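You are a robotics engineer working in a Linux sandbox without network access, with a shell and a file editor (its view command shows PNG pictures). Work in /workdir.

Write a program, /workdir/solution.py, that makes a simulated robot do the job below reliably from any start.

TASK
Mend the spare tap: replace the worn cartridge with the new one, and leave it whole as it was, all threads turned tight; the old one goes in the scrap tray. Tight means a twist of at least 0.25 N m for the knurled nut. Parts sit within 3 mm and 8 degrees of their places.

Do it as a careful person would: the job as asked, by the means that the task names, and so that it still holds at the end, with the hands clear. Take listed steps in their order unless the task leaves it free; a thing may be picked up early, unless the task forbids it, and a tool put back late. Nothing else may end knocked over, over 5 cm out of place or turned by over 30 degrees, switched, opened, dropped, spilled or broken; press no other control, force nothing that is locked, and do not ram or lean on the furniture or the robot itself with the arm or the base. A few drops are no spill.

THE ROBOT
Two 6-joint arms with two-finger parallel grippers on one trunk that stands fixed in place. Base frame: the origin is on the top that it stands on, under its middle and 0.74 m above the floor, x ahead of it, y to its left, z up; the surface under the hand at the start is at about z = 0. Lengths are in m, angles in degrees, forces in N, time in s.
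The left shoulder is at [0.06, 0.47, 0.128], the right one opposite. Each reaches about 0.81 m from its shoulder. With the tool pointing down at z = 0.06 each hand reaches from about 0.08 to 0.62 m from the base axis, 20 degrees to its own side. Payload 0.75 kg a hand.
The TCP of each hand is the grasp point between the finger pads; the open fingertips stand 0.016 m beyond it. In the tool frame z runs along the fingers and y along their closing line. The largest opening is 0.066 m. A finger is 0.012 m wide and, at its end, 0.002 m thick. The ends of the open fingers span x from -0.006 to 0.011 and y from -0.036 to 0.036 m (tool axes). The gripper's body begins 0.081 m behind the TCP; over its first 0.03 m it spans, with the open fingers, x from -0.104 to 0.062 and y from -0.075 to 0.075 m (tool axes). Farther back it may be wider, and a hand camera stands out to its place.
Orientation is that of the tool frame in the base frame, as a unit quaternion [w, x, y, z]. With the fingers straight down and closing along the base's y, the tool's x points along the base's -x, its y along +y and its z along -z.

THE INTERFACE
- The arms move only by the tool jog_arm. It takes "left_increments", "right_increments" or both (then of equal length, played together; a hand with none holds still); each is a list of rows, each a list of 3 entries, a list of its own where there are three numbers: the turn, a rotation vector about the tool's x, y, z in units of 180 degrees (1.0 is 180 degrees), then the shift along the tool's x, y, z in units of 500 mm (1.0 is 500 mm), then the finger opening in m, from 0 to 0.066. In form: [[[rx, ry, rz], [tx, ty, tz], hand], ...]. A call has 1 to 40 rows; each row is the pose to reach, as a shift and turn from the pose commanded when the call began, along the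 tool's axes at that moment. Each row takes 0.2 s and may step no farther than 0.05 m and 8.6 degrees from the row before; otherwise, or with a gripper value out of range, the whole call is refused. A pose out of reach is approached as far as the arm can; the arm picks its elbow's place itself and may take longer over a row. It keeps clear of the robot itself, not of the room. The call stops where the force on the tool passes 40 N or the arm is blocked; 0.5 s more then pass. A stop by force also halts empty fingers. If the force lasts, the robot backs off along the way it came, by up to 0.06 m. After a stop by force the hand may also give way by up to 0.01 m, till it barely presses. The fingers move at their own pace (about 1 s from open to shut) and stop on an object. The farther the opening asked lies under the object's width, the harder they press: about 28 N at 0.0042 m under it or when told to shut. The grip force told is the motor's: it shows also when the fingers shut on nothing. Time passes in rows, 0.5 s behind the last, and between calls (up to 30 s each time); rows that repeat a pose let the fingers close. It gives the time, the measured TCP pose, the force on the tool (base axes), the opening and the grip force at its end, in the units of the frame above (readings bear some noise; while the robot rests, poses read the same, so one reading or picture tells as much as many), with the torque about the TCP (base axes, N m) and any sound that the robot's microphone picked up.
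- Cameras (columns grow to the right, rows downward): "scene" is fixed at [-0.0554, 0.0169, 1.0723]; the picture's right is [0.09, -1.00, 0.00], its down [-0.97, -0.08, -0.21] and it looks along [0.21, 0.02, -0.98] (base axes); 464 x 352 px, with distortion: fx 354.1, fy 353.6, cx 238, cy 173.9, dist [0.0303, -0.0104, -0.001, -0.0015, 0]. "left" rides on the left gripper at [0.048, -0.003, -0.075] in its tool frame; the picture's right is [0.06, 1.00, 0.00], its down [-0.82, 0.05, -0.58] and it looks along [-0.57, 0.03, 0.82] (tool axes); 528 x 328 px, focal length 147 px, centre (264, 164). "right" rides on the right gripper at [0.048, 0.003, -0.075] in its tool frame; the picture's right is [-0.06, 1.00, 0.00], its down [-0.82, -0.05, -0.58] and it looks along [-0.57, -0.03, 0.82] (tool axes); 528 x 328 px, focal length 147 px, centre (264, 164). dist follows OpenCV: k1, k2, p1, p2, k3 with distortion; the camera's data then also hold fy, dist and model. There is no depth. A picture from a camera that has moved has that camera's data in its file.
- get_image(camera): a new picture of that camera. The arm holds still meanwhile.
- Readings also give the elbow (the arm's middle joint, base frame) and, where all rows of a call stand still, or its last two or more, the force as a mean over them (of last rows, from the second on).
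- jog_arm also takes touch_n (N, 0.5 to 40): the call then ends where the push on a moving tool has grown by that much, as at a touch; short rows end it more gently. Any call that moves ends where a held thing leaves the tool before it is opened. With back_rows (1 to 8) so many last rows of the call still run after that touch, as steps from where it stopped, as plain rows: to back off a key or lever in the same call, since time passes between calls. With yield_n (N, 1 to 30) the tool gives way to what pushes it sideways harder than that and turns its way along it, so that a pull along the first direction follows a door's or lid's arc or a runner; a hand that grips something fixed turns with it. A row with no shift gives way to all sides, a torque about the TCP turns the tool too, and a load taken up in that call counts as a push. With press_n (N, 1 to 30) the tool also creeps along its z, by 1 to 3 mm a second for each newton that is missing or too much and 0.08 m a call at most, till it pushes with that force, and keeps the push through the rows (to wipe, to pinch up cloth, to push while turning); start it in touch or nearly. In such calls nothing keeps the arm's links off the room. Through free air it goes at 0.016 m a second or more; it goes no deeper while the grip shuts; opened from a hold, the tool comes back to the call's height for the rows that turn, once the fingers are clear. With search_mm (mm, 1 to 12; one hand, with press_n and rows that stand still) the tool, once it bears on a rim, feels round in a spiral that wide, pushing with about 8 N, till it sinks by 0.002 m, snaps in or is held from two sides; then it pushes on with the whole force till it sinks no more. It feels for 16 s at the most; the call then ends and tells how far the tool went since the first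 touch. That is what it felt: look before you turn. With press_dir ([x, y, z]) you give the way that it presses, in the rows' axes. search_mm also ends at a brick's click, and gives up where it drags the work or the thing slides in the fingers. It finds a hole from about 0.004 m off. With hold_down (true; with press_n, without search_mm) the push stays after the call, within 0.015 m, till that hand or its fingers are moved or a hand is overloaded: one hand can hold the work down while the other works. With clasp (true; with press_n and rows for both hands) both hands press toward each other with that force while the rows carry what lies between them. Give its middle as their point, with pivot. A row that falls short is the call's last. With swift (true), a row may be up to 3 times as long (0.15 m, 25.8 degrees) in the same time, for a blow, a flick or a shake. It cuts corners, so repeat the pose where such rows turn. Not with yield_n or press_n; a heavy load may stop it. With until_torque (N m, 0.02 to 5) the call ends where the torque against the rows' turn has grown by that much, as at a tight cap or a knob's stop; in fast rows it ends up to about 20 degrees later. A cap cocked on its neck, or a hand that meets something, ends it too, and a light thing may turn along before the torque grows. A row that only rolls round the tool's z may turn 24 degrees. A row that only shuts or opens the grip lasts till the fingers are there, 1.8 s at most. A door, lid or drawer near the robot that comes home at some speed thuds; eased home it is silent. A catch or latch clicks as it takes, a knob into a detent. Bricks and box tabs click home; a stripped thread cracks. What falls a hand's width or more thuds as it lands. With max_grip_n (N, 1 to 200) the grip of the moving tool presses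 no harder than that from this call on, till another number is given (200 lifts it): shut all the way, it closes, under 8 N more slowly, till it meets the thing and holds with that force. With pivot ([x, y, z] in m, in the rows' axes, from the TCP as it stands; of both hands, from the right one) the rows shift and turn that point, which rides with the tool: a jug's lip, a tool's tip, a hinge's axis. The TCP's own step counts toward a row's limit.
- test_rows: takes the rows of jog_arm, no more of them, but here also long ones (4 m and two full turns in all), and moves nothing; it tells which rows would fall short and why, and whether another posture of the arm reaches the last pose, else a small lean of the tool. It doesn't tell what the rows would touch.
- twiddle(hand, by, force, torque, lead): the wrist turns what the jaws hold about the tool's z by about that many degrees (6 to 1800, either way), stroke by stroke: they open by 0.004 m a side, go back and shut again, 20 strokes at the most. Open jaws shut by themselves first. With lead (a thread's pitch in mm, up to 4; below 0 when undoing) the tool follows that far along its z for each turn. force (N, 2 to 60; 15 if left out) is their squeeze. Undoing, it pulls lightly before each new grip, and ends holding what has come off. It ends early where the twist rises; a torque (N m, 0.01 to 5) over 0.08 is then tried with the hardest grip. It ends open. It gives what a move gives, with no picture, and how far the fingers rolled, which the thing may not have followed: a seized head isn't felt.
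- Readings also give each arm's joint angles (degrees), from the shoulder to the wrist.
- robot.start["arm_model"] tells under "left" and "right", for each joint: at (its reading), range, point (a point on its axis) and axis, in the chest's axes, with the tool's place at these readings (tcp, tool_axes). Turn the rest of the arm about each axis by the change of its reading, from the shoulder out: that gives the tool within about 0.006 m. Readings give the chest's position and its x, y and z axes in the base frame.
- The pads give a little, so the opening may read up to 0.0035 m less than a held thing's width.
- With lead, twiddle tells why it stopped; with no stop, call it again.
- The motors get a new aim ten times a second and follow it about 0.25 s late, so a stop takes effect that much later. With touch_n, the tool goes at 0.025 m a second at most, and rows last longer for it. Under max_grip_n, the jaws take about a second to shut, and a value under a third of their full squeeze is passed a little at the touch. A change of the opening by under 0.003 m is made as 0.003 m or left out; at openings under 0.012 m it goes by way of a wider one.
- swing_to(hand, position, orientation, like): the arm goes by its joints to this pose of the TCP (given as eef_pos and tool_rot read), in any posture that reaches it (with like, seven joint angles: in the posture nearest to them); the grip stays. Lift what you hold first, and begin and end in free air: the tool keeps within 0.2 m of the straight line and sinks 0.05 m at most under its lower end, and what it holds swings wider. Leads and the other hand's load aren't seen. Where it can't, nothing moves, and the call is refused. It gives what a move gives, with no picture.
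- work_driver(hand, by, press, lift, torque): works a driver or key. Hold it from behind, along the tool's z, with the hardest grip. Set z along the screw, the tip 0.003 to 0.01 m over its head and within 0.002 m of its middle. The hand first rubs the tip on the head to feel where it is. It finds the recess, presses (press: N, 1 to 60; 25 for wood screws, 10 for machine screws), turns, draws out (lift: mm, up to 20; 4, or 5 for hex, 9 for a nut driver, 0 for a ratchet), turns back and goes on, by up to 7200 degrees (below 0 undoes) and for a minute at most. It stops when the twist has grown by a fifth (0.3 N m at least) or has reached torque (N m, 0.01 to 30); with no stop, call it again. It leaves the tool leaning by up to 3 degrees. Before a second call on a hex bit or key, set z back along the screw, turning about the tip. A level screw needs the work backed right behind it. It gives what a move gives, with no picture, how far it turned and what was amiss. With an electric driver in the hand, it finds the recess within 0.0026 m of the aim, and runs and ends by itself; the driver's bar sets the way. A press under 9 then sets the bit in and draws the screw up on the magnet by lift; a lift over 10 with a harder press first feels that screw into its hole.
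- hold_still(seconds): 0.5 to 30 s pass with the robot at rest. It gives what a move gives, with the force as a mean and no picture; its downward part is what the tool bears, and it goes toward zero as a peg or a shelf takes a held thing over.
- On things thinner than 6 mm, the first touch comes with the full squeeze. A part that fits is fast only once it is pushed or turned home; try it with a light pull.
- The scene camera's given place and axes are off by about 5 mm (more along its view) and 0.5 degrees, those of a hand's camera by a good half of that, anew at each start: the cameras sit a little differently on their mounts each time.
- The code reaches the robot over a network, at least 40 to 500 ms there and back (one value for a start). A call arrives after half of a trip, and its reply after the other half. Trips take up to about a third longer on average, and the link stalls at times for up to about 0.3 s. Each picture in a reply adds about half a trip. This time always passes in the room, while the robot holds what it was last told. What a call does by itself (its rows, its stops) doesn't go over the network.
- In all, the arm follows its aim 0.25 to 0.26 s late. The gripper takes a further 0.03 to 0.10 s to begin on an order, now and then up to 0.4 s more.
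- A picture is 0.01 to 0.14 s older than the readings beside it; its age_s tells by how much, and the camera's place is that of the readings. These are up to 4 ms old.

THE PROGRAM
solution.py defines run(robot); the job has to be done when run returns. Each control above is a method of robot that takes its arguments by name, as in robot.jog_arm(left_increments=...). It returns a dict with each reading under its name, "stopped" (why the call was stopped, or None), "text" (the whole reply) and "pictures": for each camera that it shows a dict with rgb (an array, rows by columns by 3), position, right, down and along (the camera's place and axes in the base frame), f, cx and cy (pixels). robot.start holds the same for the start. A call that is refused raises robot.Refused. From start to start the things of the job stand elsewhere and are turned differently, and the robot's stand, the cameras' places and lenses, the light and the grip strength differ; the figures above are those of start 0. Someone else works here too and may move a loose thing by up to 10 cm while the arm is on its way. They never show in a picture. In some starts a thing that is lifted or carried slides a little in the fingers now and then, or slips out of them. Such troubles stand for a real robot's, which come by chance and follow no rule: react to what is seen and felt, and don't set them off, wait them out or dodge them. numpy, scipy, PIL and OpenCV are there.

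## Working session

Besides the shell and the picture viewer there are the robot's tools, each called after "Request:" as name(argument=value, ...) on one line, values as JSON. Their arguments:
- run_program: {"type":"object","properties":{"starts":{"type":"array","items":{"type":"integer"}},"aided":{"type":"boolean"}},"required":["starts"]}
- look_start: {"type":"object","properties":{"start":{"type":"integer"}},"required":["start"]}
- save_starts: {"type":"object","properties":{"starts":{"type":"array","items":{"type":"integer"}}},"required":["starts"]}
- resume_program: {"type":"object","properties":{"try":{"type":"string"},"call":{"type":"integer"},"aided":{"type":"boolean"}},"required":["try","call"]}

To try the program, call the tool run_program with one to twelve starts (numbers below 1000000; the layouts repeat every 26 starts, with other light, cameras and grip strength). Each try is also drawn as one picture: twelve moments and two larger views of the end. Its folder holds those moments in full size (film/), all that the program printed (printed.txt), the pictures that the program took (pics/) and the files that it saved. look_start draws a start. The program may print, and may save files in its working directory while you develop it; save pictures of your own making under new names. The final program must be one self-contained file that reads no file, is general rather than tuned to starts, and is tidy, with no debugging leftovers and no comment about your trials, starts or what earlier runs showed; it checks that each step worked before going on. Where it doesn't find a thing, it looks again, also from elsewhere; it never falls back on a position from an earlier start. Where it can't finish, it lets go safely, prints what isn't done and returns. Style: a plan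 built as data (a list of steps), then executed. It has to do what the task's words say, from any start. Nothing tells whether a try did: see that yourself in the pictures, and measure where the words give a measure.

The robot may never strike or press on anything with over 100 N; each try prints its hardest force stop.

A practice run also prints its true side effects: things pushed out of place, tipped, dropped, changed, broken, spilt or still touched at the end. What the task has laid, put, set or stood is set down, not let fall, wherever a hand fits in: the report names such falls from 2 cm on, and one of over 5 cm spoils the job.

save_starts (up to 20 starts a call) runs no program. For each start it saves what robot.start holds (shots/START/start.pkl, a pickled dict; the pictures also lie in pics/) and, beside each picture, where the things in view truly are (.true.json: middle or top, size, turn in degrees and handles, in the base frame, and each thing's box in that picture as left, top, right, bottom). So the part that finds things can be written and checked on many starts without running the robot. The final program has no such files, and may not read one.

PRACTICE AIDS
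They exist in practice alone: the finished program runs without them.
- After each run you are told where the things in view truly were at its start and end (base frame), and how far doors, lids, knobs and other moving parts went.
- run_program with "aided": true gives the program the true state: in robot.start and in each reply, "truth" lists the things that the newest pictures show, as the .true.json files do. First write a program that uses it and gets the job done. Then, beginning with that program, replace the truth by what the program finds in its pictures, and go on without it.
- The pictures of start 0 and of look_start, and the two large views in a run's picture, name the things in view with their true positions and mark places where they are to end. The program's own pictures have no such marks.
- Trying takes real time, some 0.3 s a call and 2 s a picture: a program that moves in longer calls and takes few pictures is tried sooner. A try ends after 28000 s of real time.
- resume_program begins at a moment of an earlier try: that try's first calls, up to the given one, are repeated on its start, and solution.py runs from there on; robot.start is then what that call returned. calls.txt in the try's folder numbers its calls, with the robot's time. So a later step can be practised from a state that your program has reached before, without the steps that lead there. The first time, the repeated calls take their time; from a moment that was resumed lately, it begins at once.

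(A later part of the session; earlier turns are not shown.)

```bash
cd /workdir && cat src/d_arm.py; cat ev lg lv
```

```text
# ---------------------------------------------------------------- arms

OPEN = .066
TOUCH = 5.5  # N: more than the joints' friction shows
TUG = 11.
CRUISE = .24
APPROACH = .05  # from how far over a grasp the hand comes straight down
ELBOW_ROOM = .1  # how far the elbow may swing out behind the shoulder


class Arm:
    """One arm with its hand and camera.

    The hand truly leans against what the motors read, and the camera sits a little off its given
    place. Both are measured in pictures, and pose is the reading with that lean put right.
    """

    def __init__(self, robot, side):
        start = robot.start
        self.robot, self.side = robot, side
        self.outward = 1 if side == 'left' else -1
        model = start['arm_model'][side]
        self.shoulder = np.add(start['chest position'], model['point'][1])
        joints = [model['point'][k] for k in (1, 3, 5)] + [model['tcp']]
        self.lengths = np.linalg.norm(np.diff(joints, axis=0), axis=1)
        self.lean, self.leaning = np.eye(3), True
        self.opening = OPEN
        self.part = self.hold = self.span = None  # what it holds, that part's pose in the tool, and its width
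        self.ready = False  # whether that part is held as it is needed
        self.level = None  # the height at which this arm has felt the tap to stand
        self.note(start)
        view = View(start['pictures'][side])
        view.camera = self.given_mount = inverse(self.reading) @ view.camera
        model = fingers(self.width)
        found = view.fit(view.slide(np.eye(4), model, .007).pose, model, [.0025] * 3 + [.3] * 3,
                         view.camera[:3, 3], np.eye(4), (5, 3, 2, 1.5))
        self.mount = inverse(found.pose) @ self.given_mount

    def note(self, reply):
        w, x, y, z = reply[f'{self.side}_tool_rot']
        self.reading = pose(Rotation.from_quat([x, y, z, w]).as_matrix(), reply[f'{self.side}_eef_pos'])
        self.width = reply[f'{self.side}_width']
        self.force = np.array(reply[f'{self.side}_force'])
        self.twist = reply[f'{self.side}_ft_torque'][2]
        self.reply = reply

    @property
    def pose(self):
        return pose(self.lean @ self.reading[:3, :3], self.reading[:3, 3])

    @property
    def height(self):
        return self.reading[2, 3]

    def look(self):
        view = View(self.robot.get_image(camera=self.side)['pictures'][self.side])
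        self.reading = view.camera @ inverse(self.given_mount)
        view.camera = self.pose @ self.mount
        view.hide(self.pose, fingers(self.width))
        return view

    def rows(self, changes):
        rows = [[(turn_of(change) / 180).tolist(), (change[:3, 3] * 2).tolist(), self.opening] for change in changes]
        return {f'{self.side}_increments': rows}

    def changes(self, targets):
        return [inverse(self.reading) @ pose(self.lean.T @ target[:3, :3], target[:3, 3]) for target in targets]

    def play(self, changes, **options):
        """Runs rows, given as changes of the tool frame; tells whether they were stopped."""
        self.note(self.robot.jog_arm(**self.rows(changes), **options))
        stopped = self.reply['stopped'] or ''
        if self.part and self.reply[f'{self.side}_grip_force'] < 5:
            self.note(self.robot.hold_still(seconds=1))
        if self.part and (self.width < self.span - .004 or 'left the tool' in stopped):
            slip, self.part = Slip(self.part, self.pose @ self.hold), None
            self.grip(OPEN)
            raise slip
        return bool(stopped)

    def joints(self, place):
        """Where the elbow and the wrist are with the tool at place."""
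        upper, fore, hand = self.lengths
        way = carried(place, -UP * hand) - self.shoulder
        span = np.linalg.norm(way)
        along = min((span ** 2 + upper ** 2 - fore ** 2) / (2 * span), upper)
        elbow = way * along / span + unit(UP - way * way[2] / span ** 2) * math.sqrt(upper ** 2 - along ** 2)
        return self.shoulder + elbow, self.shoulder + way

    def shortfall(self, place):
        """The level direction in which a pose has to give if it stretches or folds the arm too far; else None."""
        elbow, wrist = self.joints(place)
        out = unit((wrist - self.shoulder) * [1, 1, 0])
        if np.linalg.norm(wrist - self.shoulder) > sum(self.lengths[:2]) - .012:
            return -out
        if (self.shoulder - elbow) @ out > ELBOW_ROOM or unit(wrist - elbow) @ place[:3, 2] < -.5:
            return out
        return None

    def within(self, place):
        """The nearest pose to place that neither stretches nor folds the arm too far."""
        for _ in range(100):
            if (way := self.shortfall(place)) is None:
                break
            place = shift(*way * .005) @ place
        return place

    def hinge(self, place):
        """The axis round which the wrist is bent; its length is the sine of the bend."""
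        elbow, wrist = self.joints(place)
        return np.cross(unit(wrist - elbow), place[:3, 2])

    def rolled(self, place):
        return math.degrees(math.atan2(*self.hinge(place) @ place[:3, :2]))

    def reaches(self, place):
        """Whether a pose leaves all joints clear of their ends, and the wrist bent the usual way."""
        across = unit(np.cross(UP, self.joints(place)[1] - self.shoulder))
        return self.shortfall(place) is None and self.hinge(place) @ across > .2 and abs(self.rolled(place)) < 165

    def above(self, place):
        """Where the tool is clear of the table over place; a hand that cannot lean so up there is straightened."""
        high = raised(place, max(CRUISE, place[2, 3]))
        lean = lean_of(high @ turn((180, 0, 0)))
        for share in 0, .25, .5, .75, 1:
            tool = self.within(turn(lean * share, high[:3, 3]) @ high)
            if self.reaches(tool):
                break
        return tool

    def outlines(self, tool, *openings):
        """The points of the fingers, and those of the hand and forearm, on the way down to this pose."""
        hover = shift(z=APPROACH) @ tool
        top = self.above(hover)
        way = [tool, shift(z=APPROACH / 2) @ tool] + [between(hover, top, share) for share in (0, .2, .4, .6, .8)]
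        tips = np.vstack([PAD] + [blades(opening) for opening in openings])
        forearms = np.array([np.linspace(*self.joints(place), 12) for place in way])
        return (np.vstack([carried(place, tips) for place in way]),
                np.vstack([carried(place, HAND) for place in way]
                          + [(forearms[..., None, :] + circle(.035, -.035)[::8]).reshape(-1, 3)]))

    def move(self, *waypoints, pace=.03, **options):
        """Goes straight from waypoint to waypoint, by at most pace a row."""
        targets = [self.pose]
        for waypoint in waypoints:
            start = targets[-1]
            change = inverse(start) @ waypoint
            count = math.ceil(max(np.linalg.norm(change[:3, 3]) / pace, np.linalg.norm(turn_of(change)) / 8, 1))
            targets += [between(start, waypoint, (row + 1) / count) for row in range(count)]
        changes = [np.eye(4)] + self.changes(targets[1:])
        return any(self.play([inverse(changes[first]) @ change for change in changes[first + 1:first + 41]], **options)
                   for first in range(0, len(changes) - 1, 40))

    def travel(self, target, wary=False):
        """Goes over everything on the table and comes down to target; the joints' slack is then taken up."""
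        first, last = self.above(self.pose), self.above(shift(z=.012) @ target)
        middle = min((between(first, last, .5) @ turn(UP * roll) for roll in (0, 180)),
                     key=lambda place: abs(self.rolled(first) + self.rolled(last) - 2 * self.rolled(place)))
        way = [first, self.within(middle), last]
        if apart(self.pose, target) < .04 and np.linalg.norm(turn_of(target @ inverse(self.pose))) < 30:
            way = [shift(z=max(self.height - target[2, 3], .012)) @ target]
        stopped = self.move(*way) or self.move(target, **({'touch_n': 12} if wary else {}))
        miss = inverse(target) @ self.pose
        if stopped or np.linalg.norm(miss[:3, 3]) > .025 or np.linalg.norm(turn_of(miss)) > 9:
            raise Trouble(f'the {self.side} arm did not get to where it was sent')

    def grip(self, opening):
        self.opening = opening
        self.play([np.eye(4)])

    def lower(self, target, feel=0., play=.05):
        """Sinks to target, or by up to feel beyond it; tells whether something held the tool up.

        The last stretch is steered from the wrist, whose joints have the least slack, by at most play.
        """
        steered = np.zeros(3)
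        for _ in range(70):
            now, left = self.pose, self.height - target[2, 3] + feel
            if left <= .001:
                return False
            miss, roll = (target - now)[:3, 3] * [.7, .7, 0], turn_of(target @ inverse(now)) * .7
            miss = np.clip(steered + miss, -play, play) - steered
            steered += miss
            if left > .02 + feel and play > .01:
                aim = shift(*miss - UP * min((left - feel) / 3, .012)) @ turn(roll, now[:3, 3]) @ now
            else:
                swing = np.degrees(np.cross(now[:3, 2], miss) / self.lengths[2])
                aim = (shift(z=-np.clip(left / 2, .0015, .003)) @ turn(swing, carried(now, -UP * self.lengths[2]))
                       @ turn(UP * roll[2] * (play > .01), now[:3, 3]) @ now)
            if self.move(aim) or self.force[2] > TOUCH:
                return True
        raise Trouble(f'the {self.side} arm does not get down')

    def rise(self, height, clear=.02):
        """Goes straight up to a height, steering till it has risen by clear; tells whether it came free."""
        start = self.pose
        for _ in range(8):
            if self.height < start[2, 3] + clear:
                self.move(shift(*(start - self.pose)[:2, 3] * .7, .007) @ self.pose)
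                if self.force[2] < -TUG:
                    return False
        return not self.move(raised(start, height), pace=.012)

    def ease(self):
        """Takes the push off the tool."""
        for _ in range(8):
            if self.force[2] > TOUCH:
                self.move(shift(z=np.clip(self.force[2] / 6000, .0015, .004)) @ self.pose)

    def press(self, force, **options):
        """Pushes straight down."""
        self.play([np.eye(4)] * 3, press_n=force, press_dir=(-self.pose[2, :3]).tolist(), **options)

    def roll(self, degrees, advance=0., pace=8., **options):
        """Rolls the tool about its own axis, and shifts it along that axis."""
        count = max(math.ceil(abs(degrees) / pace), 1)
        return self.play([shift(z=advance * share) @ turn(UP * degrees * share)
                          for share in np.arange(1, count + 1) / count], **options)

    def wind(self, angle):
        """Rolls the wrist to this angle from the middle of its range."""
        self.roll(angle - self.rolled(self.reading), pace=23.)

    def straighten(self, place):
        """Takes the hand's lean from a thing that must stand upright; gives that thing's pose put right."""
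        correction = turn(lean_of(place), self.reading[:3, 3])
        self.lean = correction[:3, :3] @ self.lean
        self.leaning = np.linalg.norm(lean_of(place)) > 1.5
        return correction @ place


#!/bin/bash
# ev RUN: per try, the calls per step, the seat results, the weak fits and all mishaps
python3 - "$@" <<'P'
import sys,re,glob
for d in sorted(glob.glob('/workdir/runs/%s*'%sys.argv[1])):
    out=[];n=0;step=None;cur=[]
    for l in open(d+'/log.txt'):
        m=re.match(r'\s*#(\d+)',l)
        if m: n=int(m.group(1))
        m=re.match(r'== step (\d+) at call (\d+)',l)
        if m: out.append('\n  ' * 0 + '|%s@%s'%m.groups()); continue
        if l.startswith('!!'): out.append('#%d!%s'%(n,l.split(': ',1)[-1].strip()))
        if '< seat False' in l: out.append('MISS#%d'%n)
        m=re.match(r'\s+(fit_\w+|rib_of) ([\d.]+)',l)
        if m and len(sys.argv)>2 and (m.group(1)!='fit_tap'): out.append('%s%s'%(m.group(1)[4],m.group(2)[1:]))
        if 'tint' in l: out.append(l.strip().replace(' ',''))
        if 'stopped' in l and 'torque' not in l: out.append('STOP#%d'%n)
    print(d.split('/')[-1],' '.join(out),'END',n)
P
#!/bin/bash
# lg run_dir [keep words]: the log, with only the named things of the truth
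python3 - "$@" <<'P'
import sys,re,glob
d=glob.glob('/workdir/runs/%s*'%sys.argv[1])[0]; keep=sys.argv[2].split(',') if len(sys.argv)>2 else []
lo,hi=(int(sys.argv[3]),int(sys.argv[4])) if len(sys.argv)>4 else (0,9999); n=0
for l in open(d+'/log.txt'):
    if l.startswith('Traceback'): break
    l=l.rstrip(); m=re.match(r'\s*#(\d+)',l)
    if m: n=int(m.group(1))
    if not lo<=n<=hi: continue
    if ' look ' in l:
        a,b=l.split(' look ',1); l=a+' look '+'; '.join(t for t in b.split('; ') if t.split(' ')[0] in keep)
    l=re.sub(r", 'press_dir': \[[^]]*\]",'',l)
    print(re.sub(r' +',' ',l).replace('[ ','[')[:330])
P
#!/bin/bash
# lv run_start keep lo hi: the log without the moves
/workdir/lg "$@" | grep -v '^ #[0-9]* [0-9]*s [lr] \|> survey\|fit_tap\|> see_tap\|> choose\|> find_loose\|> pick\|> fetch\|> obtain' | sed 's/ yaw .* lean .*//; s/\.[0-9]\([] ]\)/\1/g' | cut -c1-${W:-210}
```

```bash
cd /workdir && ./ev 041 | cut -c1-1500; cat dev/x_drop2.py; ls runs/041_start143 | head -20
```

```text
041_start119 |0@0 |1@8 |2@11 |3@63 |4@69 |5@107 |6@159 |7@200 |8@242 |9@286 #310!!! DROP thrust washer [ 304.0 -192.0  242.0] #311!the thrust washer has left the fingers |10@359 |11@367 #398!!! DROP worn cartridge [ 212.0 -101.0  245.0] #399!the worn cartridge has left the fingers #482!the fingers met something on their way to the worn cartridge #536!the worn cartridge is not to be seen |12@640 STOP#682 |13@689 |14@746 |15@805 |16@853 |17@905 MISS#951 #957!!! DROP dome cover [217.0 -76.0 242.0] #958!the dome cover has left the fingers |18@1072 |19@1099 END 1153
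041_start120 |0@0 |1@10 |2@13 |3@62 |4@68 |5@107 #133!!! DROP dome cover [243.0  18.0 245.0] #134!the dome cover has left the fingers |6@180 |7@224 |8@266 |9@313 #337!!! DROP thrust washer [277.0  94.0 232.0] #338!the thrust washer has left the fingers STOP#365 #366!the thrust washer has left the fingers |10@445 |11@451 |12@510 STOP#551 |13@557 |14@607 #628!!! DROP knurled nut [330.0 154.0 249.0] #629!the knurled nut has left the fingers #662!the fingers met something on their way to the limiter ring #736!!! DROP limiter ring [410.0 285.0 248.0] #737!the limiter ring has left the fingers #764!there is no way to take the mixer handle #858!the knurled nut was hemmed in |15@960 |16@1014 #1088!the fingers did not get the limiter ring |17@1142 |18@1209 |19@1238 END 1291
041_start133 |0@0 |1@8 |2@11 |3@57 |4@63 |5@104 |6@154 |7@191 |8@233 |9@279 |10@319 |11@327 |12@383 MISS#444 STOP#470 |13@478 |14@536 |15@638 |16@690 MISS#729 MISS#751 MISS#770 MISS#787 MISS#806 #827!the limiter ring does not go on |17@899 #915!the fingers met something on their way to the dome cover |18@986 |19@1013 #1035!!! DROP mixer handle [ 300.0 -267.0  164.0] #1036!the mixer handle has left the fingers END 1137
041_start142 |0@0 |1@8 |2@11 |3@60 |4@66 STOP#87 #88!the mixer handle has left the fingers |5@141 #168!!! DROP dome cover [236.0 -88.0 252.0] #169!the dome cover has left the fingers |6@278 |7@320 |8@363 |9@410 |10@451 |11@459 |12@514 |13@566 |14@624 |15@684 |16@734 |17@783 #819!!! DROP dome cover [ 285.0 -369.0  243.0] #820!the dome cover has left the fingers #936!the fingers did not get the dome cover #945!the dome cover is not as it seemed #972!the fingers did not get the dome cover #1030!the dome cover is not as it seemed STOP#1079 #1079!the left arm did not get to where it was sent STOP#1130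 #1130!the left arm did not get to where it was sent #1144!the dome cover is not as it seemed #1193!the dome cover is not to be seen #1205!the dome cover is not as it seemed #1214!the dome cover is not as it seemed #1266!the dome cover is not as it seemed #1266!!! GAVE UP END 1268
041_start143 |0@0 |1@8 |2@11 |3@63 |4@69 |5@109 |6@160 #182!!! DROP limiter ring [ 310.0 -192.0  240.0] #183!the limiter ring has left the fingers |7@228 |8@272 #295!!! DROP knurled nut [ 291.0 -305.0  241.0] #296!the knurled nut has left the fingers #324!the fingers met something on their way to the knurled nut #347!the fingers met something on their way to the knurled nut #370!the fingers met something on their way to the knurled nut #391!the fingers met something on their way to the knurled nut |9@433 |10@477 |11@485 |12@544 #567!!! DROP new cartridge [ 64.0 195.0 212.0] #568!the new cartridge has left the fingers MISS#690 |13@730 |14@789 #845!!! DROP knurled nut [ 361.0 -412.0   96.0] #846!the knurled nut has left the fingers STOP#895 |15@904 |16@953 |17@1002 |18@1073 |19@1101 END 1151
041_start144 |0@0 |1@8 |2@11 |3@60 |4@66 |5@106 #131!!! DROP dome cover [228.0 -41.0 243.0] #132!the dome cover has left the fingers |6@177 |7@218 |8@262 |9@307 #329!!! DROP thrust washer [228.0 -41.0 246.0] #330!the thrust washer has left the fingers #404!the fingers did not get the thrust washer #485!the thrust washer is not as it seemed #551!the thrust washer is not as it seemed #654!the fingers did not get the thrust washer #748!the fingers did not get the thrust washer #839!the fingers met something on their way to the thrust washer #904!the fingers met something on their way to the thrust washer #926!the fingers met something on their way to the thrust washer #1017!the fingers did not get the thrust washer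 #1071!the thrust washer is not as it seemed #1153!there is no way to take the thrust washer #1153!!! GAVE UP END 1155
041_start145 |0@0 |1@8 |2@11 |3@63 |4@69 |5@109 |6@158 |7@198 |8@239 |9@287 |10@327 |11@335 |12@391 #417!!! DROP new cartridge [136.0  44.0 253.0] #418!the new cartridge has left the fingers |13@554 #579!!! DROP thrust washer [ 319.0 -415.0  179.0] #580!the thrust washer has left the fingers |14@638 #661!!! DROP knurled nut [ 386.0 -367.0  214.0] #662!the knurled nut has left the fingers |15@720 |16@767 |17@816 |18@885 |19@913 #935!!! DROP mixer handle [ 318.0 -350.0  138.0] #936!the mixer handle has left the fingers END 991
041_start146 |0@0 |1@10 |2@13 |3@62 |4@68 |5@108 |6@158 #182!!! DROP limiter ring [275.0  62.0 233.0] #183!the limiter ring has left the fingers STOP#207 #208!the limiter ring has left the fingers #304!the limiter ring was hemmed in |7@392 |8@432 |9@479 |10@521 |11@530 |12@587 STOP#626 |13@633 #654!!! DROP thrust washer [322.0 172.0 246.0] #655!the thrust washer has left the fingers #681!the fingers did not get the thrust washer #733!the thrust washer was hemmed in |14@793 #898!the knurled nut was hemmed in |15@1002 |16@1049 |17@1099 |18@1169 |19@1198 END 1249
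041_start147 |0@0 |1@8 |2@11 |3@63 |4@69 #89!!! DROP mixer handle [205.0 -16.0 245.0] #90!the mixer handle has left the fingers |5@146 |6@196 |7@237 |8@278 #302!!! DROP knurled nut [213.0 -67.0 240.0] #303!the knurled nut has left the fingers |9@349 #373!!! DROP thrust washer [ 311.0 -212.0  235.0] #374!the thrust washer has left the fingers |10@414 |11@422 |12@478 STOP#519 |13@526 |14@584 #606!!! DROP knurled nut [ 235.0 -290.0  122.0] #607!the knurled nut has left the fingers |15@664 |16@711 MISS#753 MISS#775 MISS#796 MISS#816 MISS#837 #857!the limiter ring does not go on |17@911 |18@980 |19@1006 END 1101
041_start148 |0@0 |1@8 |2@11 |3@57 |4@63 #83!!! DROP mixer handle [211.0 -74.0 239.0] #84!the mixer handle has left the fingers |5@139 |6@190 |7@231 |8@273 |9@319 |10@358 |11@366 |12@424 STOP#465 |13@472 |14@530 |15@591 |16@639 #660!!! DROP limiter ring [ 231.0 -176.0  245.0] #661!the limiter ring has left the fingers #692!!! DROP dome cover [ 250.0 -173.0  161.0] #693!the dome cover has left the fingers #773!the fingers did not get the limiter ring #851!the fingers did not get the limiter ring |17@903 STOP#1012 #1013!the dome cover has left the fingers #1098!the fingers did not get the dome cover #1179!the fingers did not get the dome cover #1255!the fingers did not get the dome cover #1340!the fingers did not get the dome cover #1429!the fingers did not get the dome cover STOP#1451 END 1451
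041_start149 |0@0 |1@8 |2@11 |3@60 |4@66 |5@108 #135!!! DROP dome cover [ 187.0 -128.0  240.0] #136!the dome cover has left the fingers |6@182 |7@228 |8@271 #296!!! DROP knurled nut [ 185.0 -127.0  242.0] #297!the knurled nut has left the fingers |9@345 |10@388 |11@396 |12@454 |13@525 |14@584 |15@641 |16@691 |17@744 #770!!! DROP dome cover [ 337.0 -340.0  150.0] #771!the dome cover has left the fingers |18@890 |19@914 END 970
041_start150 |0@0 |1@8 |2@11 |3@63 |4@69 |5@108 |6@158 #181!!! DROP limiter ring [ 240.0 -279.0  239.0] #182!the limiter ring has left the fingers |7@225 |8@267 #293!!! DROP knurled nut [ 282.0 -138.0  237.0] #294!the knurled nut has left the fingers |9@342 |10@384 |11@392 |12@449 STOP#486 |13@497 #521!!! DROP thrust washer [198.0 -52.0 246.0] #522!the thrust washer has left the fingers |14@581 |15@641 |16@693 #715!!! DROP limiter ring [240.0 -79.0 246.0] #716!the limiter ring has left the fingers #768!the limiter ring was hemmed in #874!the fingers did not get the limiter ring |17@924 MISS#970 MISS#996 MISS#1031 MISS#1057 |18@1112 |19@1140 END 1244
CHANCE = .3
DROPPED = []; RND = []
_travel, _play = Arm.travel, Arm.play
def travel(a, target, wary=False):
    if not RND: RND.append(random.Random(int(a.robot.start['pictures']['left']['rgb'].sum()) if 'left' in a.robot.start.get('pictures', {}) else 1))
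    key = a.part and (a.part.name, NEW in JOB[0].mounted)
    a.doomed = bool(key) and key not in DROPPED and len(DROPPED) < 4 and RND[0].random() < CHANCE
    if a.doomed: DROPPED.append(key)
    _travel(a, target, wary)
def play(a, changes, **options):
    if not getattr(a, 'doomed', False): return _play(a, changes, **options)
    a.doomed = False; k = RND[0].randint(1, len(changes)); rows = a.rows(changes[:k] + [changes[k - 1]] * 2)
    for row in rows[a.side + '_increments'][max(k - 2, 0):]: row[2] = min(a.span + .012, OPEN)
    a.note(a.robot.jog_arm(**rows)); slip, a.part = Slip(a.part, a.pose @ a.hold), None
    print('DROP', slip.part.name, np.round(a.pose[:3, 3] * 1000)); a.grip(OPEN)
    raise slip
Arm.travel, Arm.play = travel, play
before.pkl
calls.pkl
calls.txt
film
film.png
fits.pkl
log.txt
pics
printed.txt
s00.pkl
s01.pkl
s02.pkl
s03.pkl
s04.pkl
s05.pkl
s06.pkl
s07.pkl
s08.pkl
s09.pkl
s10.pkl
```

```bash
cd /workdir && cat dev/hook.py; cat tmp/y9.py; cat tmp/y6.py; cat ed.py
```

```text
import pickle, time, base64, zlib, traceback, random
np.set_printoptions(precision=1, suppress=True, linewidth=220, floatmode='fixed')
LOGF = open('log.txt', 'w')
_print = print
def log(*a): _print(*a, file=LOGF, flush=True)
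def print(*a): log('!!', *a); _print('#%d' % JOB[0].left.robot.n, *a)
CALLS = []
class Spy:
    def __init__(s, robot, n=0): s.r = robot; s.n = n; s.start = robot.start; s.Refused = robot.Refused; s.pic = None; s.truth = None; s.clock = 0
    def __getattr__(s, name):
        def call(**kw):
            if s.n > 1450: raise RuntimeError('call cap')
            s.n += 1; r = getattr(s.r, name)(**kw); s.kw = {k: v for k, v in kw.items() if 'increments' not in k}
            if name == 'get_image': s.pic = r['pictures'][kw['camera']]; s.truth = r.get('truth')
            if name in ('jog_arm', 'hold_still'): CALLS.append((s.n, {k: v[-1] if 'increments' in k else v for k, v in kw.items()}, {k: v for k, v in r.items() if k not in ('pictures', 'truth')}))
            if name == 'test_rows': log('  #%d test' % s.n, r['text'][:200])
            s.clock = r.get('clock', s.clock)
            return r
        return call
def brief(a, tag=''):
    L = a.reply; h = a.side; P = a.pose
    extra = [l for l in L['text'].split('\n') if not l.startswith(('left_', 'right_', 'chest', 'clock', 'right joints', 'left joints', 'stops so far'))]
    log('  #%d %.0fs %s%s' % (a.robot.n, L['clock'], h[0], tag), P[:3, 3] * 1000, 'yaw %.1f' % yaw_of(P @ inverse(pointing_down())), 'lean', lean_of(P @ turn([180, 0, 0]))[:2], 'F', L[h + '_force'], 'Tz', L[h + '_ft_torque'][2], 'w %.1f' % (L[h + '_width'] * 1000), 'g', L[h + '_grip_force'], a.robot.kw or '', extra or '')
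_note = Arm.note
def note(a, r):
    _note(a, r)
    if hasattr(a, 'mount'): brief(a)
Arm.note = note
_look = Arm.look
JOB = [None]
NAMED = dict(PARTS, loose=LOOSE_NUT)
def pname(p): return 'loose' if p is LOOSE_NUT else p.name
def state(job):
    d = {k: v for k, v in job.__dict__.items() if k not in ('refusal', 'left', 'right', 'main', 'bare', 'mounted', 'eye', 'before')}
    d['main'] = job.main.side; d['eye'] = job.eye and job.eye.side; d['mounted'] = [pname(p) for p in job.mounted]; d['bare'] = np.packbits(job.bare)
    for h in ('left', 'right'): d[h] = {k: (pname(v) if k == 'part' and v else v) for k, v in getattr(job, h).__dict__.items() if k not in ('robot', 'reply')}
    return d
def unpack(b):
    b=np.unpackbits(b)
    if len(b)>90000: return b[:TABLE[...,0].size].reshape(TABLE.shape[:2]).astype(bool)
    out=np.zeros(TABLE.shape[:2],bool); out[:194,20:420]=b[:194*400].reshape(194,400); return out
def restore(robot, d):
    job = Job.__new__(Job); job.__dict__.update(d); job.refusal = robot.Refused
    for h in ('left', 'right'):
        a = Arm.__new__(Arm); a.level = None; a.__dict__.update(d[h]); a.robot = robot; a.part = NAMED.get(a.part); setattr(job, h, a)
    job.main = getattr(job, d['main']); job.eye = d['eye'] and getattr(job, d['eye']); job.mounted = [NAMED[n] for n in d['mounted']]
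    job.bare = unpack(d['bare'])
    job.before = {}
    for o, (pic, camera, hidden) in d.get('refs', {}).items():
        v = View(pic); v.camera = camera; v.hidden = hidden; job.before[o] = v
    if 'refs' in d: pickle.dump(job.__dict__.pop('refs'), open('before.pkl', 'wb'))
    return job
LAST = {}
def look(a):
    v = _look(a); s = a.robot; LAST['arm'] = a
    pickle.dump(dict(pic=s.pic, truth=s.truth, side=a.side, pose=a.pose, mount=a.mount, width=a.width, state=state(JOB[0]) if JOB[0] else None), open('v%03d.pkl' % s.n, 'wb'))
    log('  #%d look' % s.n, '; '.join('%s %s y%s t%s' % (t['name'].split()[-1] if 'cartridge' not in t['name'] else t['name'].split()[0], [round(x * 1000) for x in t['centre']], t.get('yaw'), t.get('tilt')) for t in s.truth or [] if 'centre' in t and t['name'].split()[-1] not in ('leaflet', 'napkin', 'basket') and t['name'] != 'parts tray'))
    return v
Arm.look = look
def logged(name):
    f = globals()[name]
    def g(*a, **k):
        r = f(*a, **k); P = r.pose
        log('     %s %.2f' % (name, r.support), P[:3, 3] * 1000, 'yaw %.1f' % yaw_of(P), 'lean', lean_of(P)[:2], *(['top', carried(P, UP * .15) * 1000, 'armlean', turn_of(pose(LAST['arm'].lean))[:2]] if name == 'fit_tap' else []))
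        FITS.append((LAST['arm'].robot.n, name, P, r.support, [x.name for x in a if isinstance(x, Part)])); pickle.dump(FITS, open('fits.pkl', 'wb'))
        return r
    globals()[name] = g
FITS = []
for _n in [n for n in globals() if n.startswith(('fit_', 'rib_')) and n != 'fit_part']: logged(_n)
_likely = likely_poses
def likely_poses(view, spots, part, reach):
    t0 = time.process_time(); r = _likely(view, spots, part, reach)
    log('     likely %s %d spots %.1fs:' % (part.name, len(spots), time.process_time() - t0), '; '.join('%.2f %s t%.0f' % (s, middle_of(part, P) * 1000, tilt_of(P)) for s, P in r[:5]))
    return r
def traced(name):
    f = getattr(Job, name)
    def g(job, *a, **k):
        log('   > %s' % name, *[x.name if isinstance(x, Part) else x.side for x in a if isinstance(x, (Part, Arm))])
        t0 = time.process_time(); r = f(job, *a, **k)
        if name in ('is_seated', 'take_hanging', 'seat', 'tighten', 'choose'): log('   < %s' % name, r)
        if name == 'parking': log('   < parking %.1fs' % (time.process_time() - t0), r and (r[0][:3, 3] * 1000, round(tilt_of(r[0])), round(tilt_of(r[1])), round(yaw_of(r[0]))))
        if name == 'survey':
            log('   < survey', a[0], 'at', job.left.robot.n)
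            if len(a) == 1: REFS[a[0]] = (job.left.robot.pic, r.camera, r.hidden.copy()); pickle.dump(REFS, open('before.pkl', 'wb'))
        if name == 'find_loose': log('   < find_loose', r and '; '.join('%.2f %s t%.0f' % (s, middle_of(a[1], P) * 1000, tilt_of(P)) for s, P in r.fits))
        return r
    setattr(Job, name, g)
for _n in 'see_tap survey take_hanging find_loose take pull release set_down park parking choose pick fetch obtain aim seat is_seated tighten'.split(): traced(_n)
REFS = {}; RESUME = None; UNTIL = 99; EXTRA = None
def run(robot):
    first = 0
    if RESUME:
        n, first, d = pickle.loads(zlib.decompress(base64.b64decode(RESUME))); robot = Spy(robot, n); job = restore(robot, d)
    else:
        robot = Spy(robot); job = Job(robot)
    JOB[0] = job
    try:
        for number, step in list(enumerate(PLAN))[first:UNTIL]:
            log('== step %d at call %d: %s' % (number, robot.n, step.words)); pickle.dump((robot.n, number, state(job)), open('s%02d.pkl' % number, 'wb'))
            if not job.attempt(step):
                print('GAVE UP'); break
        pickle.dump((robot.n, min(UNTIL, len(PLAN)), state(job)), open('s%02d.pkl' % min(UNTIL, len(PLAN)), 'wb'))
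        if EXTRA: EXTRA(job)
        elif UNTIL == 99: job.stand_back()
    except Exception:
        log(traceback.format_exc()); _print(traceback.format_exc()[-(30 if robot.n > 1450 else 600):])
    pickle.dump((CALLS, robot.start.get('arm_model')), open('calls.pkl', 'wb'))
    _print('END', robot.n, 'clock %.0f' % robot.clock)
exec(open('/workdir/tmp/off.py').read())
ims=[]
for a in sys.argv[1:]:
    if '_' in a: d='/workdir/runs/%s/'%a.split(':')[0].replace('_','_start'); name=a.split(':')[1]; continue
    v=load(d+'v%03d.pkl'%int(a)); t=next((t for t in v.d['truth'] or [] if name in t['name'] and 'centre' in t),None)
    p=v.project(np.eye(4),[t['centre']])[0][0] if t else np.array([264,120]); half=68; x=int(np.clip(p[0],half,528-half)); y=int(np.clip(p[1],half,328-half))
    F=[f for f in pickle.load(open(d+'fits.pkl','rb')) if f[0]==int(a) and f[4]]
    ims.append(overlay(v,v.rgb,[(F[0][2],PARTS[F[0][4][0]].solids)] if F else [],3,(x-half,y-half,x+half,y+half),d[-4:-1]+':'+a))
grid(ims,4)
# y6 SCALE run_start n n ...: pictures; outlooks with their masks
exec(open('/workdir/tmp/jb.py').read())
N=dict(PARTS,loose=LOOSE_NUT)
def unpack(b):
    b=np.unpackbits(b)
    if len(b)>90000: return b[:TABLE[...,0].size].reshape(TABLE.shape[:2]).astype(bool)
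    out=np.zeros(TABLE.shape[:2],bool); out[:194,20:420]=b[:194*400].reshape(194,400); return out
def job_at(v,s,d):
    job=Job(Rob(s)); st=v.d['state']
    for k in 'tap leaflet places resting failures'.split(): setattr(job,k,st[k])
    job.mounted=[N[n] for n in st['mounted']]; job.main=getattr(job,st['main'])
    job.bare=unpack(st['bare'])
    for h in 'left','right':
        a=getattr(job,h); a.__dict__.update(st[h]); a.part=N.get(a.part)
    for o,(pic,camera,hidden) in pickle.load(open(d+'before.pkl','rb')).items():
        b=View(pic); b.camera=camera; b.hidden=hidden; b.rgb=pic['rgb']; job.before[o]=b
    return job
def surveys(d):
    out={}; part=None
    for l in open(d+'log.txt'):
        m=re.match(r'\s+> survey ?(.*)',l)
        if m: part=m.group(1).strip()
        m=re.match(r'\s+< survey (\(.*\)) at (\d+)',l)
        if m and part: out[int(m.group(2))]=(eval(m.group(1)),PARTS[part])
    return out
def masked(d,n):
    v=load(d+'v%03d.pkl'%n); job=job_at(v,int(d.split('start')[1][:-1]),d); o,part=surveys(d)[n]
    job.leave_out(v,part); v.keep_changes(job.before[o],part is NEW); return v,job,o,part
def shown(v,title='',s=1,name=None):
    im=((v.rgb/255.)**.7*255); im=np.where(v.hidden[...,None]>0,im*.6+[0,0,50],im).astype(np.uint8)[:220]; im=cv2.resize(im,None,fx=s,fy=s,interpolation=cv2.INTER_CUBIC)
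    for t in v.d['truth'] or []:
        if t['name']==name and 'centre' in t: cv2.circle(im,tuple(np.rint(v.project(np.eye(4),[t['centre']])[0][0]*s).astype(int)),int(22*s),(0,255,0),1)
    cv2.putText(im,title,(3,14),0,.5,(0,255,255),1); return im
if __name__=='__main__':
  ims=[]; s=float(sys.argv[1])
  for a in sys.argv[2:]:
    if '_' in a: d='/workdir/runs/%s/'%a.replace('_','_start'); S=surveys(d); continue
    n=int(a)
    if n in S: v,job,o,part=masked(d,n); ims.append(shown(v,a,s,part.name))
    else: v=load(d+'v%03d.pkl'%n); v.hidden[:]=0; ims.append(shown(v,a,s))
  grid(ims,int(1700/528/s))
def edit(p,*pairs):
    p='/workdir/src/'+p if '/' not in p else p
    s=open(p).read()
    for a,b in pairs:
        assert s.count(a)==1,(s.count(a),a)
        s=s.replace(a,b)
    open(p,'w').write(s)
def between(p,a,b,new):
    p='/workdir/src/'+p
    s=open(p).read(); assert s.count(a)==1,(s.count(a),a); i=s.index(a); j=s.index(b,i+1) if b else len(s)
    open(p,'w').write(s[:i]+new+s[j:])
```

```bash
cd /workdir && W=230 ./lv 041_start143 nut,tray 296 420 | head -90; export OMP_NUM_THREADS=1 OPENBLAS_NUM_THREADS=1
```

```text
!! take off the knurled nut: the knurled nut has left the fingers
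 #299 look tray [107, -207, 13] y-88 t0
 < survey (0.34, -0.3) at 299
 likely knurled nut 1 spots 0.1s: 0.00 [254 -308 9] t0; 0.00 [256 -308 19] t90; 0.00 [254 -308 19] t90; 0.00 [220 -309 19] t90; 0.00 [253 -308 19] t90
 #302 look tray [107, -207, 13] y-88 t0
 < survey (0.22, -0.3) at 302
 likely knurled nut 11 spots 0.7s: 0.48 [95 -201 19] t90; 0.44 [103 -256 19] t89; 0.39 [91 -199 19] t90; 0.36 [91 -202 19] t89; 0.33 [99 -205 9] t0
 #305 look nut [72, -286, 23] y-31 t90; tray [107, -207, 13] y-88 t0
 < survey (0.1, -0.3) at 305
 likely knurled nut 20 spots 0.9s: 0.91 [64 -296 19] t91; 0.90 [65 -296 20] t89; 0.62 [65 -295 19] t91; 0.60 [66 -307 19] t87; 0.60 [69 -295 29] t92
 #308 look nut [72, -286, 23] y-31 t90; tray [107, -207, 13] y-88 t0
 likely knurled nut 1 spots 0.5s: 0.77 [95 -277 25] t88; 0.65 [95 -274 24] t92; 0.54 [99 -274 20] t91; 0.42 [95 -276 10] t179; 0.20 [95 -272 9] t1
 fit_loose 0.84 [59 -307 22]
 fit_loose 0.52 [85 -304 18]
 fit_loose 0.60 [62 -289 17]
 fit_loose 0.57 [69 -297 16]
 fit_loose 0.44 [73 -297 -5]
 < find_loose 0.80 [95 -277 25] t88; 0.59 [95 -274 24] t92; 0.57 [99 -274 20] t91; 0.50 [95 -276 10] t179; 0.32 [95 -272 9] t1
 < choose (Grasp(stage=2, yaw=0, pitch=0, grip=Grip(height=0.0125, width=0.047)), 0)
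 #311 look nut [72, -286, 23] y-31 t90; tray [107, -207, 13] y-88 t0
 fit_loose 0.80 [79 -301 25]
 fit_loose 0.60 [109 -293 18]
 fit_loose 0.59 [87 -280 14]
 fit_loose 0.48 [85 -287 17]
 fit_loose 0.34 [79 -276 2]
 > take right knurled nut
!! take off the knurled nut: the fingers met something on their way to the knurled nut
 #327 look nut [70, -287, 23] y-27 t90; tray [105, -208, 13] y-87 t0
 < survey (0.1, -0.3) at 327
 likely knurled nut 22 spots 1.0s: 0.81 [62 -296 19] t90; 0.76 [62 -296 19] t90; 0.63 [63 -304 20] t90; 0.58 [76 -295 29] t91; 0.57 [69 -297 9] t179
 #330 look nut [70, -287, 23] y-27 t90; tray [105, -208, 13] y-87 t0
 likely knurled nut 1 spots 0.5s: 0.83 [97 -278 20] t88; 0.62 [98 -276 19] t90; 0.40 [99 -274 10] t178; 0.15 [95 -274 9] t1
 fit_loose 0.66 [68 -311 25]
 fit_loose 0.51 [82 -292 19]
 fit_loose 0.57 [71 -296 26]
 fit_loose 0.47 [73 -299 -0]
 < find_loose 0.74 [97 -278 20] t88; 0.57 [98 -276 19] t90; 0.49 [99 -274 10] t178; 0.31 [95 -274 9] t1
 < choose (Grasp(stage=2, yaw=0, pitch=0, grip=Grip(height=0.0125, width=0.047)), 0)
 #333 look nut [70, -287, 23] y-27 t90; tray [105, -208, 13] y-87 t0
 fit_loose 0.80 [78 -302 26]
 fit_loose 0.74 [89 -280 25]
 fit_loose 0.44 [85 -288 29]
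 fit_loose 0.35 [101 -287 -10]
 > take right knurled nut
!! take off the knurled nut: the fingers met something on their way to the knurled nut
 #350 look nut [70, -287, 23] y-27 t90; tray [106, -207, 13] y-87 t0
 < survey (0.1, -0.3) at 350
 likely knurled nut 24 spots 1.1s: 0.85 [63 -296 19] t91; 0.76 [65 -296 24] t90; 0.63 [71 -295 19] t90; 0.59 [69 -297 29] t92; 0.55 [75 -308 14] t0
 #353 look nut [70, -287, 23] y-27 t90; tray [106, -207, 13] y-87 t0
 likely knurled nut 1 spots 0.5s: 0.80 [96 -278 20] t88; 0.74 [94 -277 23] t91; 0.44 [99 -274 10] t178; 0.16 [96 -275 9] t2
 fit_loose 0.64 [67 -311 26]
 fit_loose 0.88 [70 -286 21]
 fit_loose 0.51 [70 -298 23]
 fit_loose 0.52 [71 -299 -3]
 < find_loose 0.81 [94 -277 23] t91; 0.72 [96 -278 20] t88; 0.47 [99 -274 10] t178; 0.34 [96 -275 9] t2
 < choose (Grasp(stage=2, yaw=0, pitch=0, grip=Grip(height=0.0125, width=0.047)), 0)
 #356 look nut [70, -287, 23] y-27 t90; tray [106, -207, 13] y-87 t0
 fit_loose 0.74 [88 -280 20]
 fit_loose 0.96 [76 -302 19]
 fit_loose 0.38 [83 -289 29]
 fit_loose 0.30 [83 -290 3]
 < choose (Grasp(stage=2, yaw=180, pitch=0, grip=Grip(height=0.0125, width=0.047)), 0)
 #359 look nut [70, -287, 23] y-27 t90; tray [106, -207, 13] y-87 t0
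 fit_loose 0.91 [77 -301 21]
 fit_loose 0.81 [88 -279 21]
 fit_loose 0.43 [81 -290 29]
 fit_loose 0.25 [84 -289 0]
 > take right knurled nut
!! take off the knurled nut: the fingers met something on their way to the knurled nut
 #373 look nut [70, -287, 23] y-26 t90; tray [105, -208, 13] y-86 t0
 < survey (0.1, -0.3) at 373
 likely knurled nut 25 spots 1.2s: 0.90 [63 -297 19] t91; 0.88 [66 -297 24] t90; 0.61 [65 -297 15] t179; 0.57 [74 -309 9] t1; 0.55 [68 -297 24] t91
 #376 look nut [70, -287, 23] y-26 t90; tray [105, -208, 13] y-86 t0
 likely knurled nut 1 spots 0.6s: 0.83 [93 -278 24] t88; 0.73 [97 -276 19] t90; 0.48 [96 -275 19] t89; 0.41 [99 -274 9] t178; 0.15 [98 -275 9] t1
 fit_loose 0.82 [60 -309 23]
 fit_loose 0.54 [79 -289 26]
 fit_loose 0.54 [59 -291 15]
 fit_loose 0.52 [69 -298 19]
 fit_loose 0.53 [73 -300 -0]
 < find_loose 0.83 [93 -278 24] t88; 0.64 [97 -276 19] t90; 0.51 [96 -275 19] t89; 0.47 [99 -274 9] t178; 0.34 [98 -275 9] t1
 < choose (Grasp(stage=2, yaw=0, pitch=0, grip=Grip(height=0.0125, width=0.047)), 0)
 #379 look nut [70, -287, 23] y-26 t90; tray [105, -208, 13] y-86 t0
 fit_loose 0.89 [80 -303 16]
 fit_loose 0.77 [89 -280 25]
 fit_loose 0.48 [83 -281 25]
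 fit_loose 0.39 [86 -289 28]
 fit_loose 0.38 [101 -287 -10]
 > take right knurled nut
!! take off the knurled nut: the fingers met something on their way to the knurled nut
 #394 look nut [70, -287, 23] y-26 t90; tray [106, -208, 13] y-87 t0
```

```bash
cd /workdir && W=230 ./lv 041_start133 ring 690 900 | head -120
```

```text
== step 16 at call 690: put on the limiter ring
 #693 look ring [141, -120, 4] y-88 t0
 likely limiter ring 1 spots 0.2s: 0.57 [140 -108 6] t1; 0.45 [131 -107 16] t87; 0.39 [140 -108 21] t91; 0.38 [131 -103 11] t89; 0.38 [131 -112 21] t87
 < find_loose 0.57 [140 -108 6] t1; 0.25 [131 -107 16] t87; 0.19 [140 -108 21] t91; 0.18 [131 -103 11] t89; 0.18 [131 -112 21] t87
 < choose (Grasp(stage=0, yaw=0, pitch=0, grip=Grip(height=0.008, width=0.028)), 0)
 #696 look ring [141, -120, 4] y-88 t0
 fit_loose 0.70 [138 -108 1]
 fit_loose 0.37 [134 -108 9]
 fit_loose 0.29 [131 -106 21]
 fit_loose 0.33 [135 -106 7]
 fit_loose 0.32 [132 -108 17]
 > take right limiter ring
 #707 look ring [141, -119, 4] y-89 t0
 fit_held 0.58 [3 0 16]
 > aim right limiter ring
 #711 look ring [228, -11, 205] y-69 t2
 fit_held 0.60 [4 0 19]
 #720 look ring [232, -18, 172] y-71 t7
 fit_held 0.57 [4 0 19]
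 > seat right limiter ring
 < seat False
 > aim right limiter ring
 #735 look ring [234, -12, 204] y-70 t11
 fit_held 0.48 [4 0 19]
 #746 look ring [233, -15, 167] y-71 t10
 fit_held 0.49 [4 0 19]
 > seat right limiter ring
 < seat False
 > aim right limiter ring
 #757 look ring [231, -11, 204] y-70 t11
 fit_held 0.46 [4 0 19]
 #766 look ring [232, -16, 171] y-71 t10
 fit_held 0.58 [4 0 19]
 > seat right limiter ring
 < seat False
 > aim right limiter ring
 #776 look ring [231, -13, 212] y-70 t11
 fit_held 0.49 [4 0 19]
 #784 look ring [232, -15, 171] y-71 t10
 fit_held 0.59 [4 0 19]
 > seat right limiter ring
 < seat False
 > aim right limiter ring
 #793 look ring [232, -13, 206] y-70 t11
 fit_held 0.49 [4 0 19]
 #803 look ring [232, -15, 171] y-71 t11
 fit_held 0.58 [4 0 19]
 > seat right limiter ring
 < seat False
 > park right
 > parking right right
 < parking 0.0s (array([150.0, -114.0, 0]), 0, 0, 0)
 > set_down right
 #812 look ring [154, -127, 56] y-89 t12
 fit_held 0.79 [1 0 23]
 > release right
!! put on the limiter ring: the limiter ring does not go on
 #830 look ring [156, -130, 4] y-89 t0
 < survey (0.1, -0.1) at 830
 likely limiter ring 15 spots 0.2s: 0.56 [153 -134 11] t0; 0.54 [163 -134 16] t91; 0.51 [159 -125 21] t91; 0.37 [87 156 11] t90; 0.28 [131 92 10] t0
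 #833 look ring [156, -130, 4] y-89 t0
 likely limiter ring 1 spots 0.1s: 0.62 [156 -119 5] t2; 0.49 [161 -163 11] t90; 0.44 [160 -119 11] t91; 0.43 [148 -121 11] t87; 0.36 [156 -118 21] t90
 fit_loose 0.56 [153 -134 7]
 fit_loose 0.00 [161 -161 5]
 fit_loose 0.60 [158 -134 5]
 fit_loose 0.11 [152 -120 11]
 fit_loose 0.58 [159 -130 15]
 < find_loose 0.59 [156 -119 5] t2; 0.52 [160 -119 11] t91; 0.47 [156 -118 21] t90; 0.27 [148 -121 11] t87; 0.24 [161 -163 11] t90
 #836 look ring [156, -130, 4] y-89 t0
 < survey (0.22, -0.1) at 836
 likely limiter ring 13 spots 0.3s: 0.60 [152 -125 1] t0; 0.57 [161 -124 11] t90; 0.52 [169 -269 11] t90; 0.50 [151 -124 11] t89; 0.48 [163 -132 16] t90
 #839 look 
 < survey (0.34, -0.1) at 839
 likely limiter ring 0 spots 0.0s:
 #842 look ring [156, -130, 4] y-89 t0
 < survey (0.1, -0.3) at 842
 likely limiter ring 11 spots 0.2s: 0.51 [122 -246 16] t90; 0.50 [182 -293 1] t0; 0.45 [164 -158 11] t89; 0.42 [160 -166 16] t90; 0.35 [166 -161 10] t0
 #845 look ring [156, -130, 4] y-89 t0
 < survey (0.22, -0.3) at 845
 likely limiter ring 19 spots 0.4s: 0.94 [172 -154 11] t91; 0.85 [176 -158 21] t91; 0.76 [168 -146 1] t1; 0.70 [175 -158 21] t90; 0.48 [174 -155 21] t90
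 #848 look ring [156, -130, 4] y-89 t0
 likely limiter ring 1 spots 0.1s: 0.78 [188 -170 16] t90; 0.65 [157 -120 6] t1; 0.53 [200 -175 11] t91; 0.50 [202 -181 16] t90; 0.31 [159 -131 16] t90
 fit_loose 0.64 [171 -153 13]
 fit_loose 0.73 [170 -149 4]
 fit_loose 0.49 [172 -153 12]
 fit_loose 0.40 [185 -160 22]
 fit_loose 0.91 [178 -160 19]
 < find_loose 0.71 [188 -170 16] t90; 0.69 [157 -120 6] t1; 0.61 [159 -131 16] t90; 0.51 [200 -175 11] t91; 0.45 [202 -181 16] t90
 < choose (Grasp(stage=2, yaw=180, pitch=0, grip=Grip(height=0.004, width=0.028)), 0)
 #851 look ring [156, -130, 4] y-89 t0
 fit_loose 0.42 [197 -170 13]
 fit_loose 0.54 [156 -118 -0]
 fit_loose 0.49 [162 -129 10]
 fit_loose 0.52 [195 -179 17]
 fit_loose 0.38 [198 -179 10]
 < choose (Grasp(stage=0, yaw=15, pitch=0, grip=Grip(height=0.008, width=0.028)), 0)
 #854 look ring [156, -130, 4] y-89 t0
 fit_loose 0.74 [155 -118 -4]
 fit_loose 0.30 [176 -165 19]
 fit_loose 0.27 [151 -113 4]
 fit_loose 0.27 [182 -176 11]
 fit_loose 0.00 [185 -162 13]
 > take right limiter ring
 #867 look ring [156, -131, 4] y-89 t0
 fit_held 0.59 [1 0 17]
 > aim right limiter ring
 #871 look ring [232, -11, 216] y-85 t2
 fit_held 0.68 [2 0 18]
 #879 look ring [229, -16, 175] y-85 t3
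 fit_held 0.78 [2 0 18]
 > seat right limiter ring
 < seat True
 > release right
 > is_seated right limiter ring
 #899 look ring [231, -16, 152] y-86 t0
 < is_seated True
== step 17 at call 899: put on the dome cover
```

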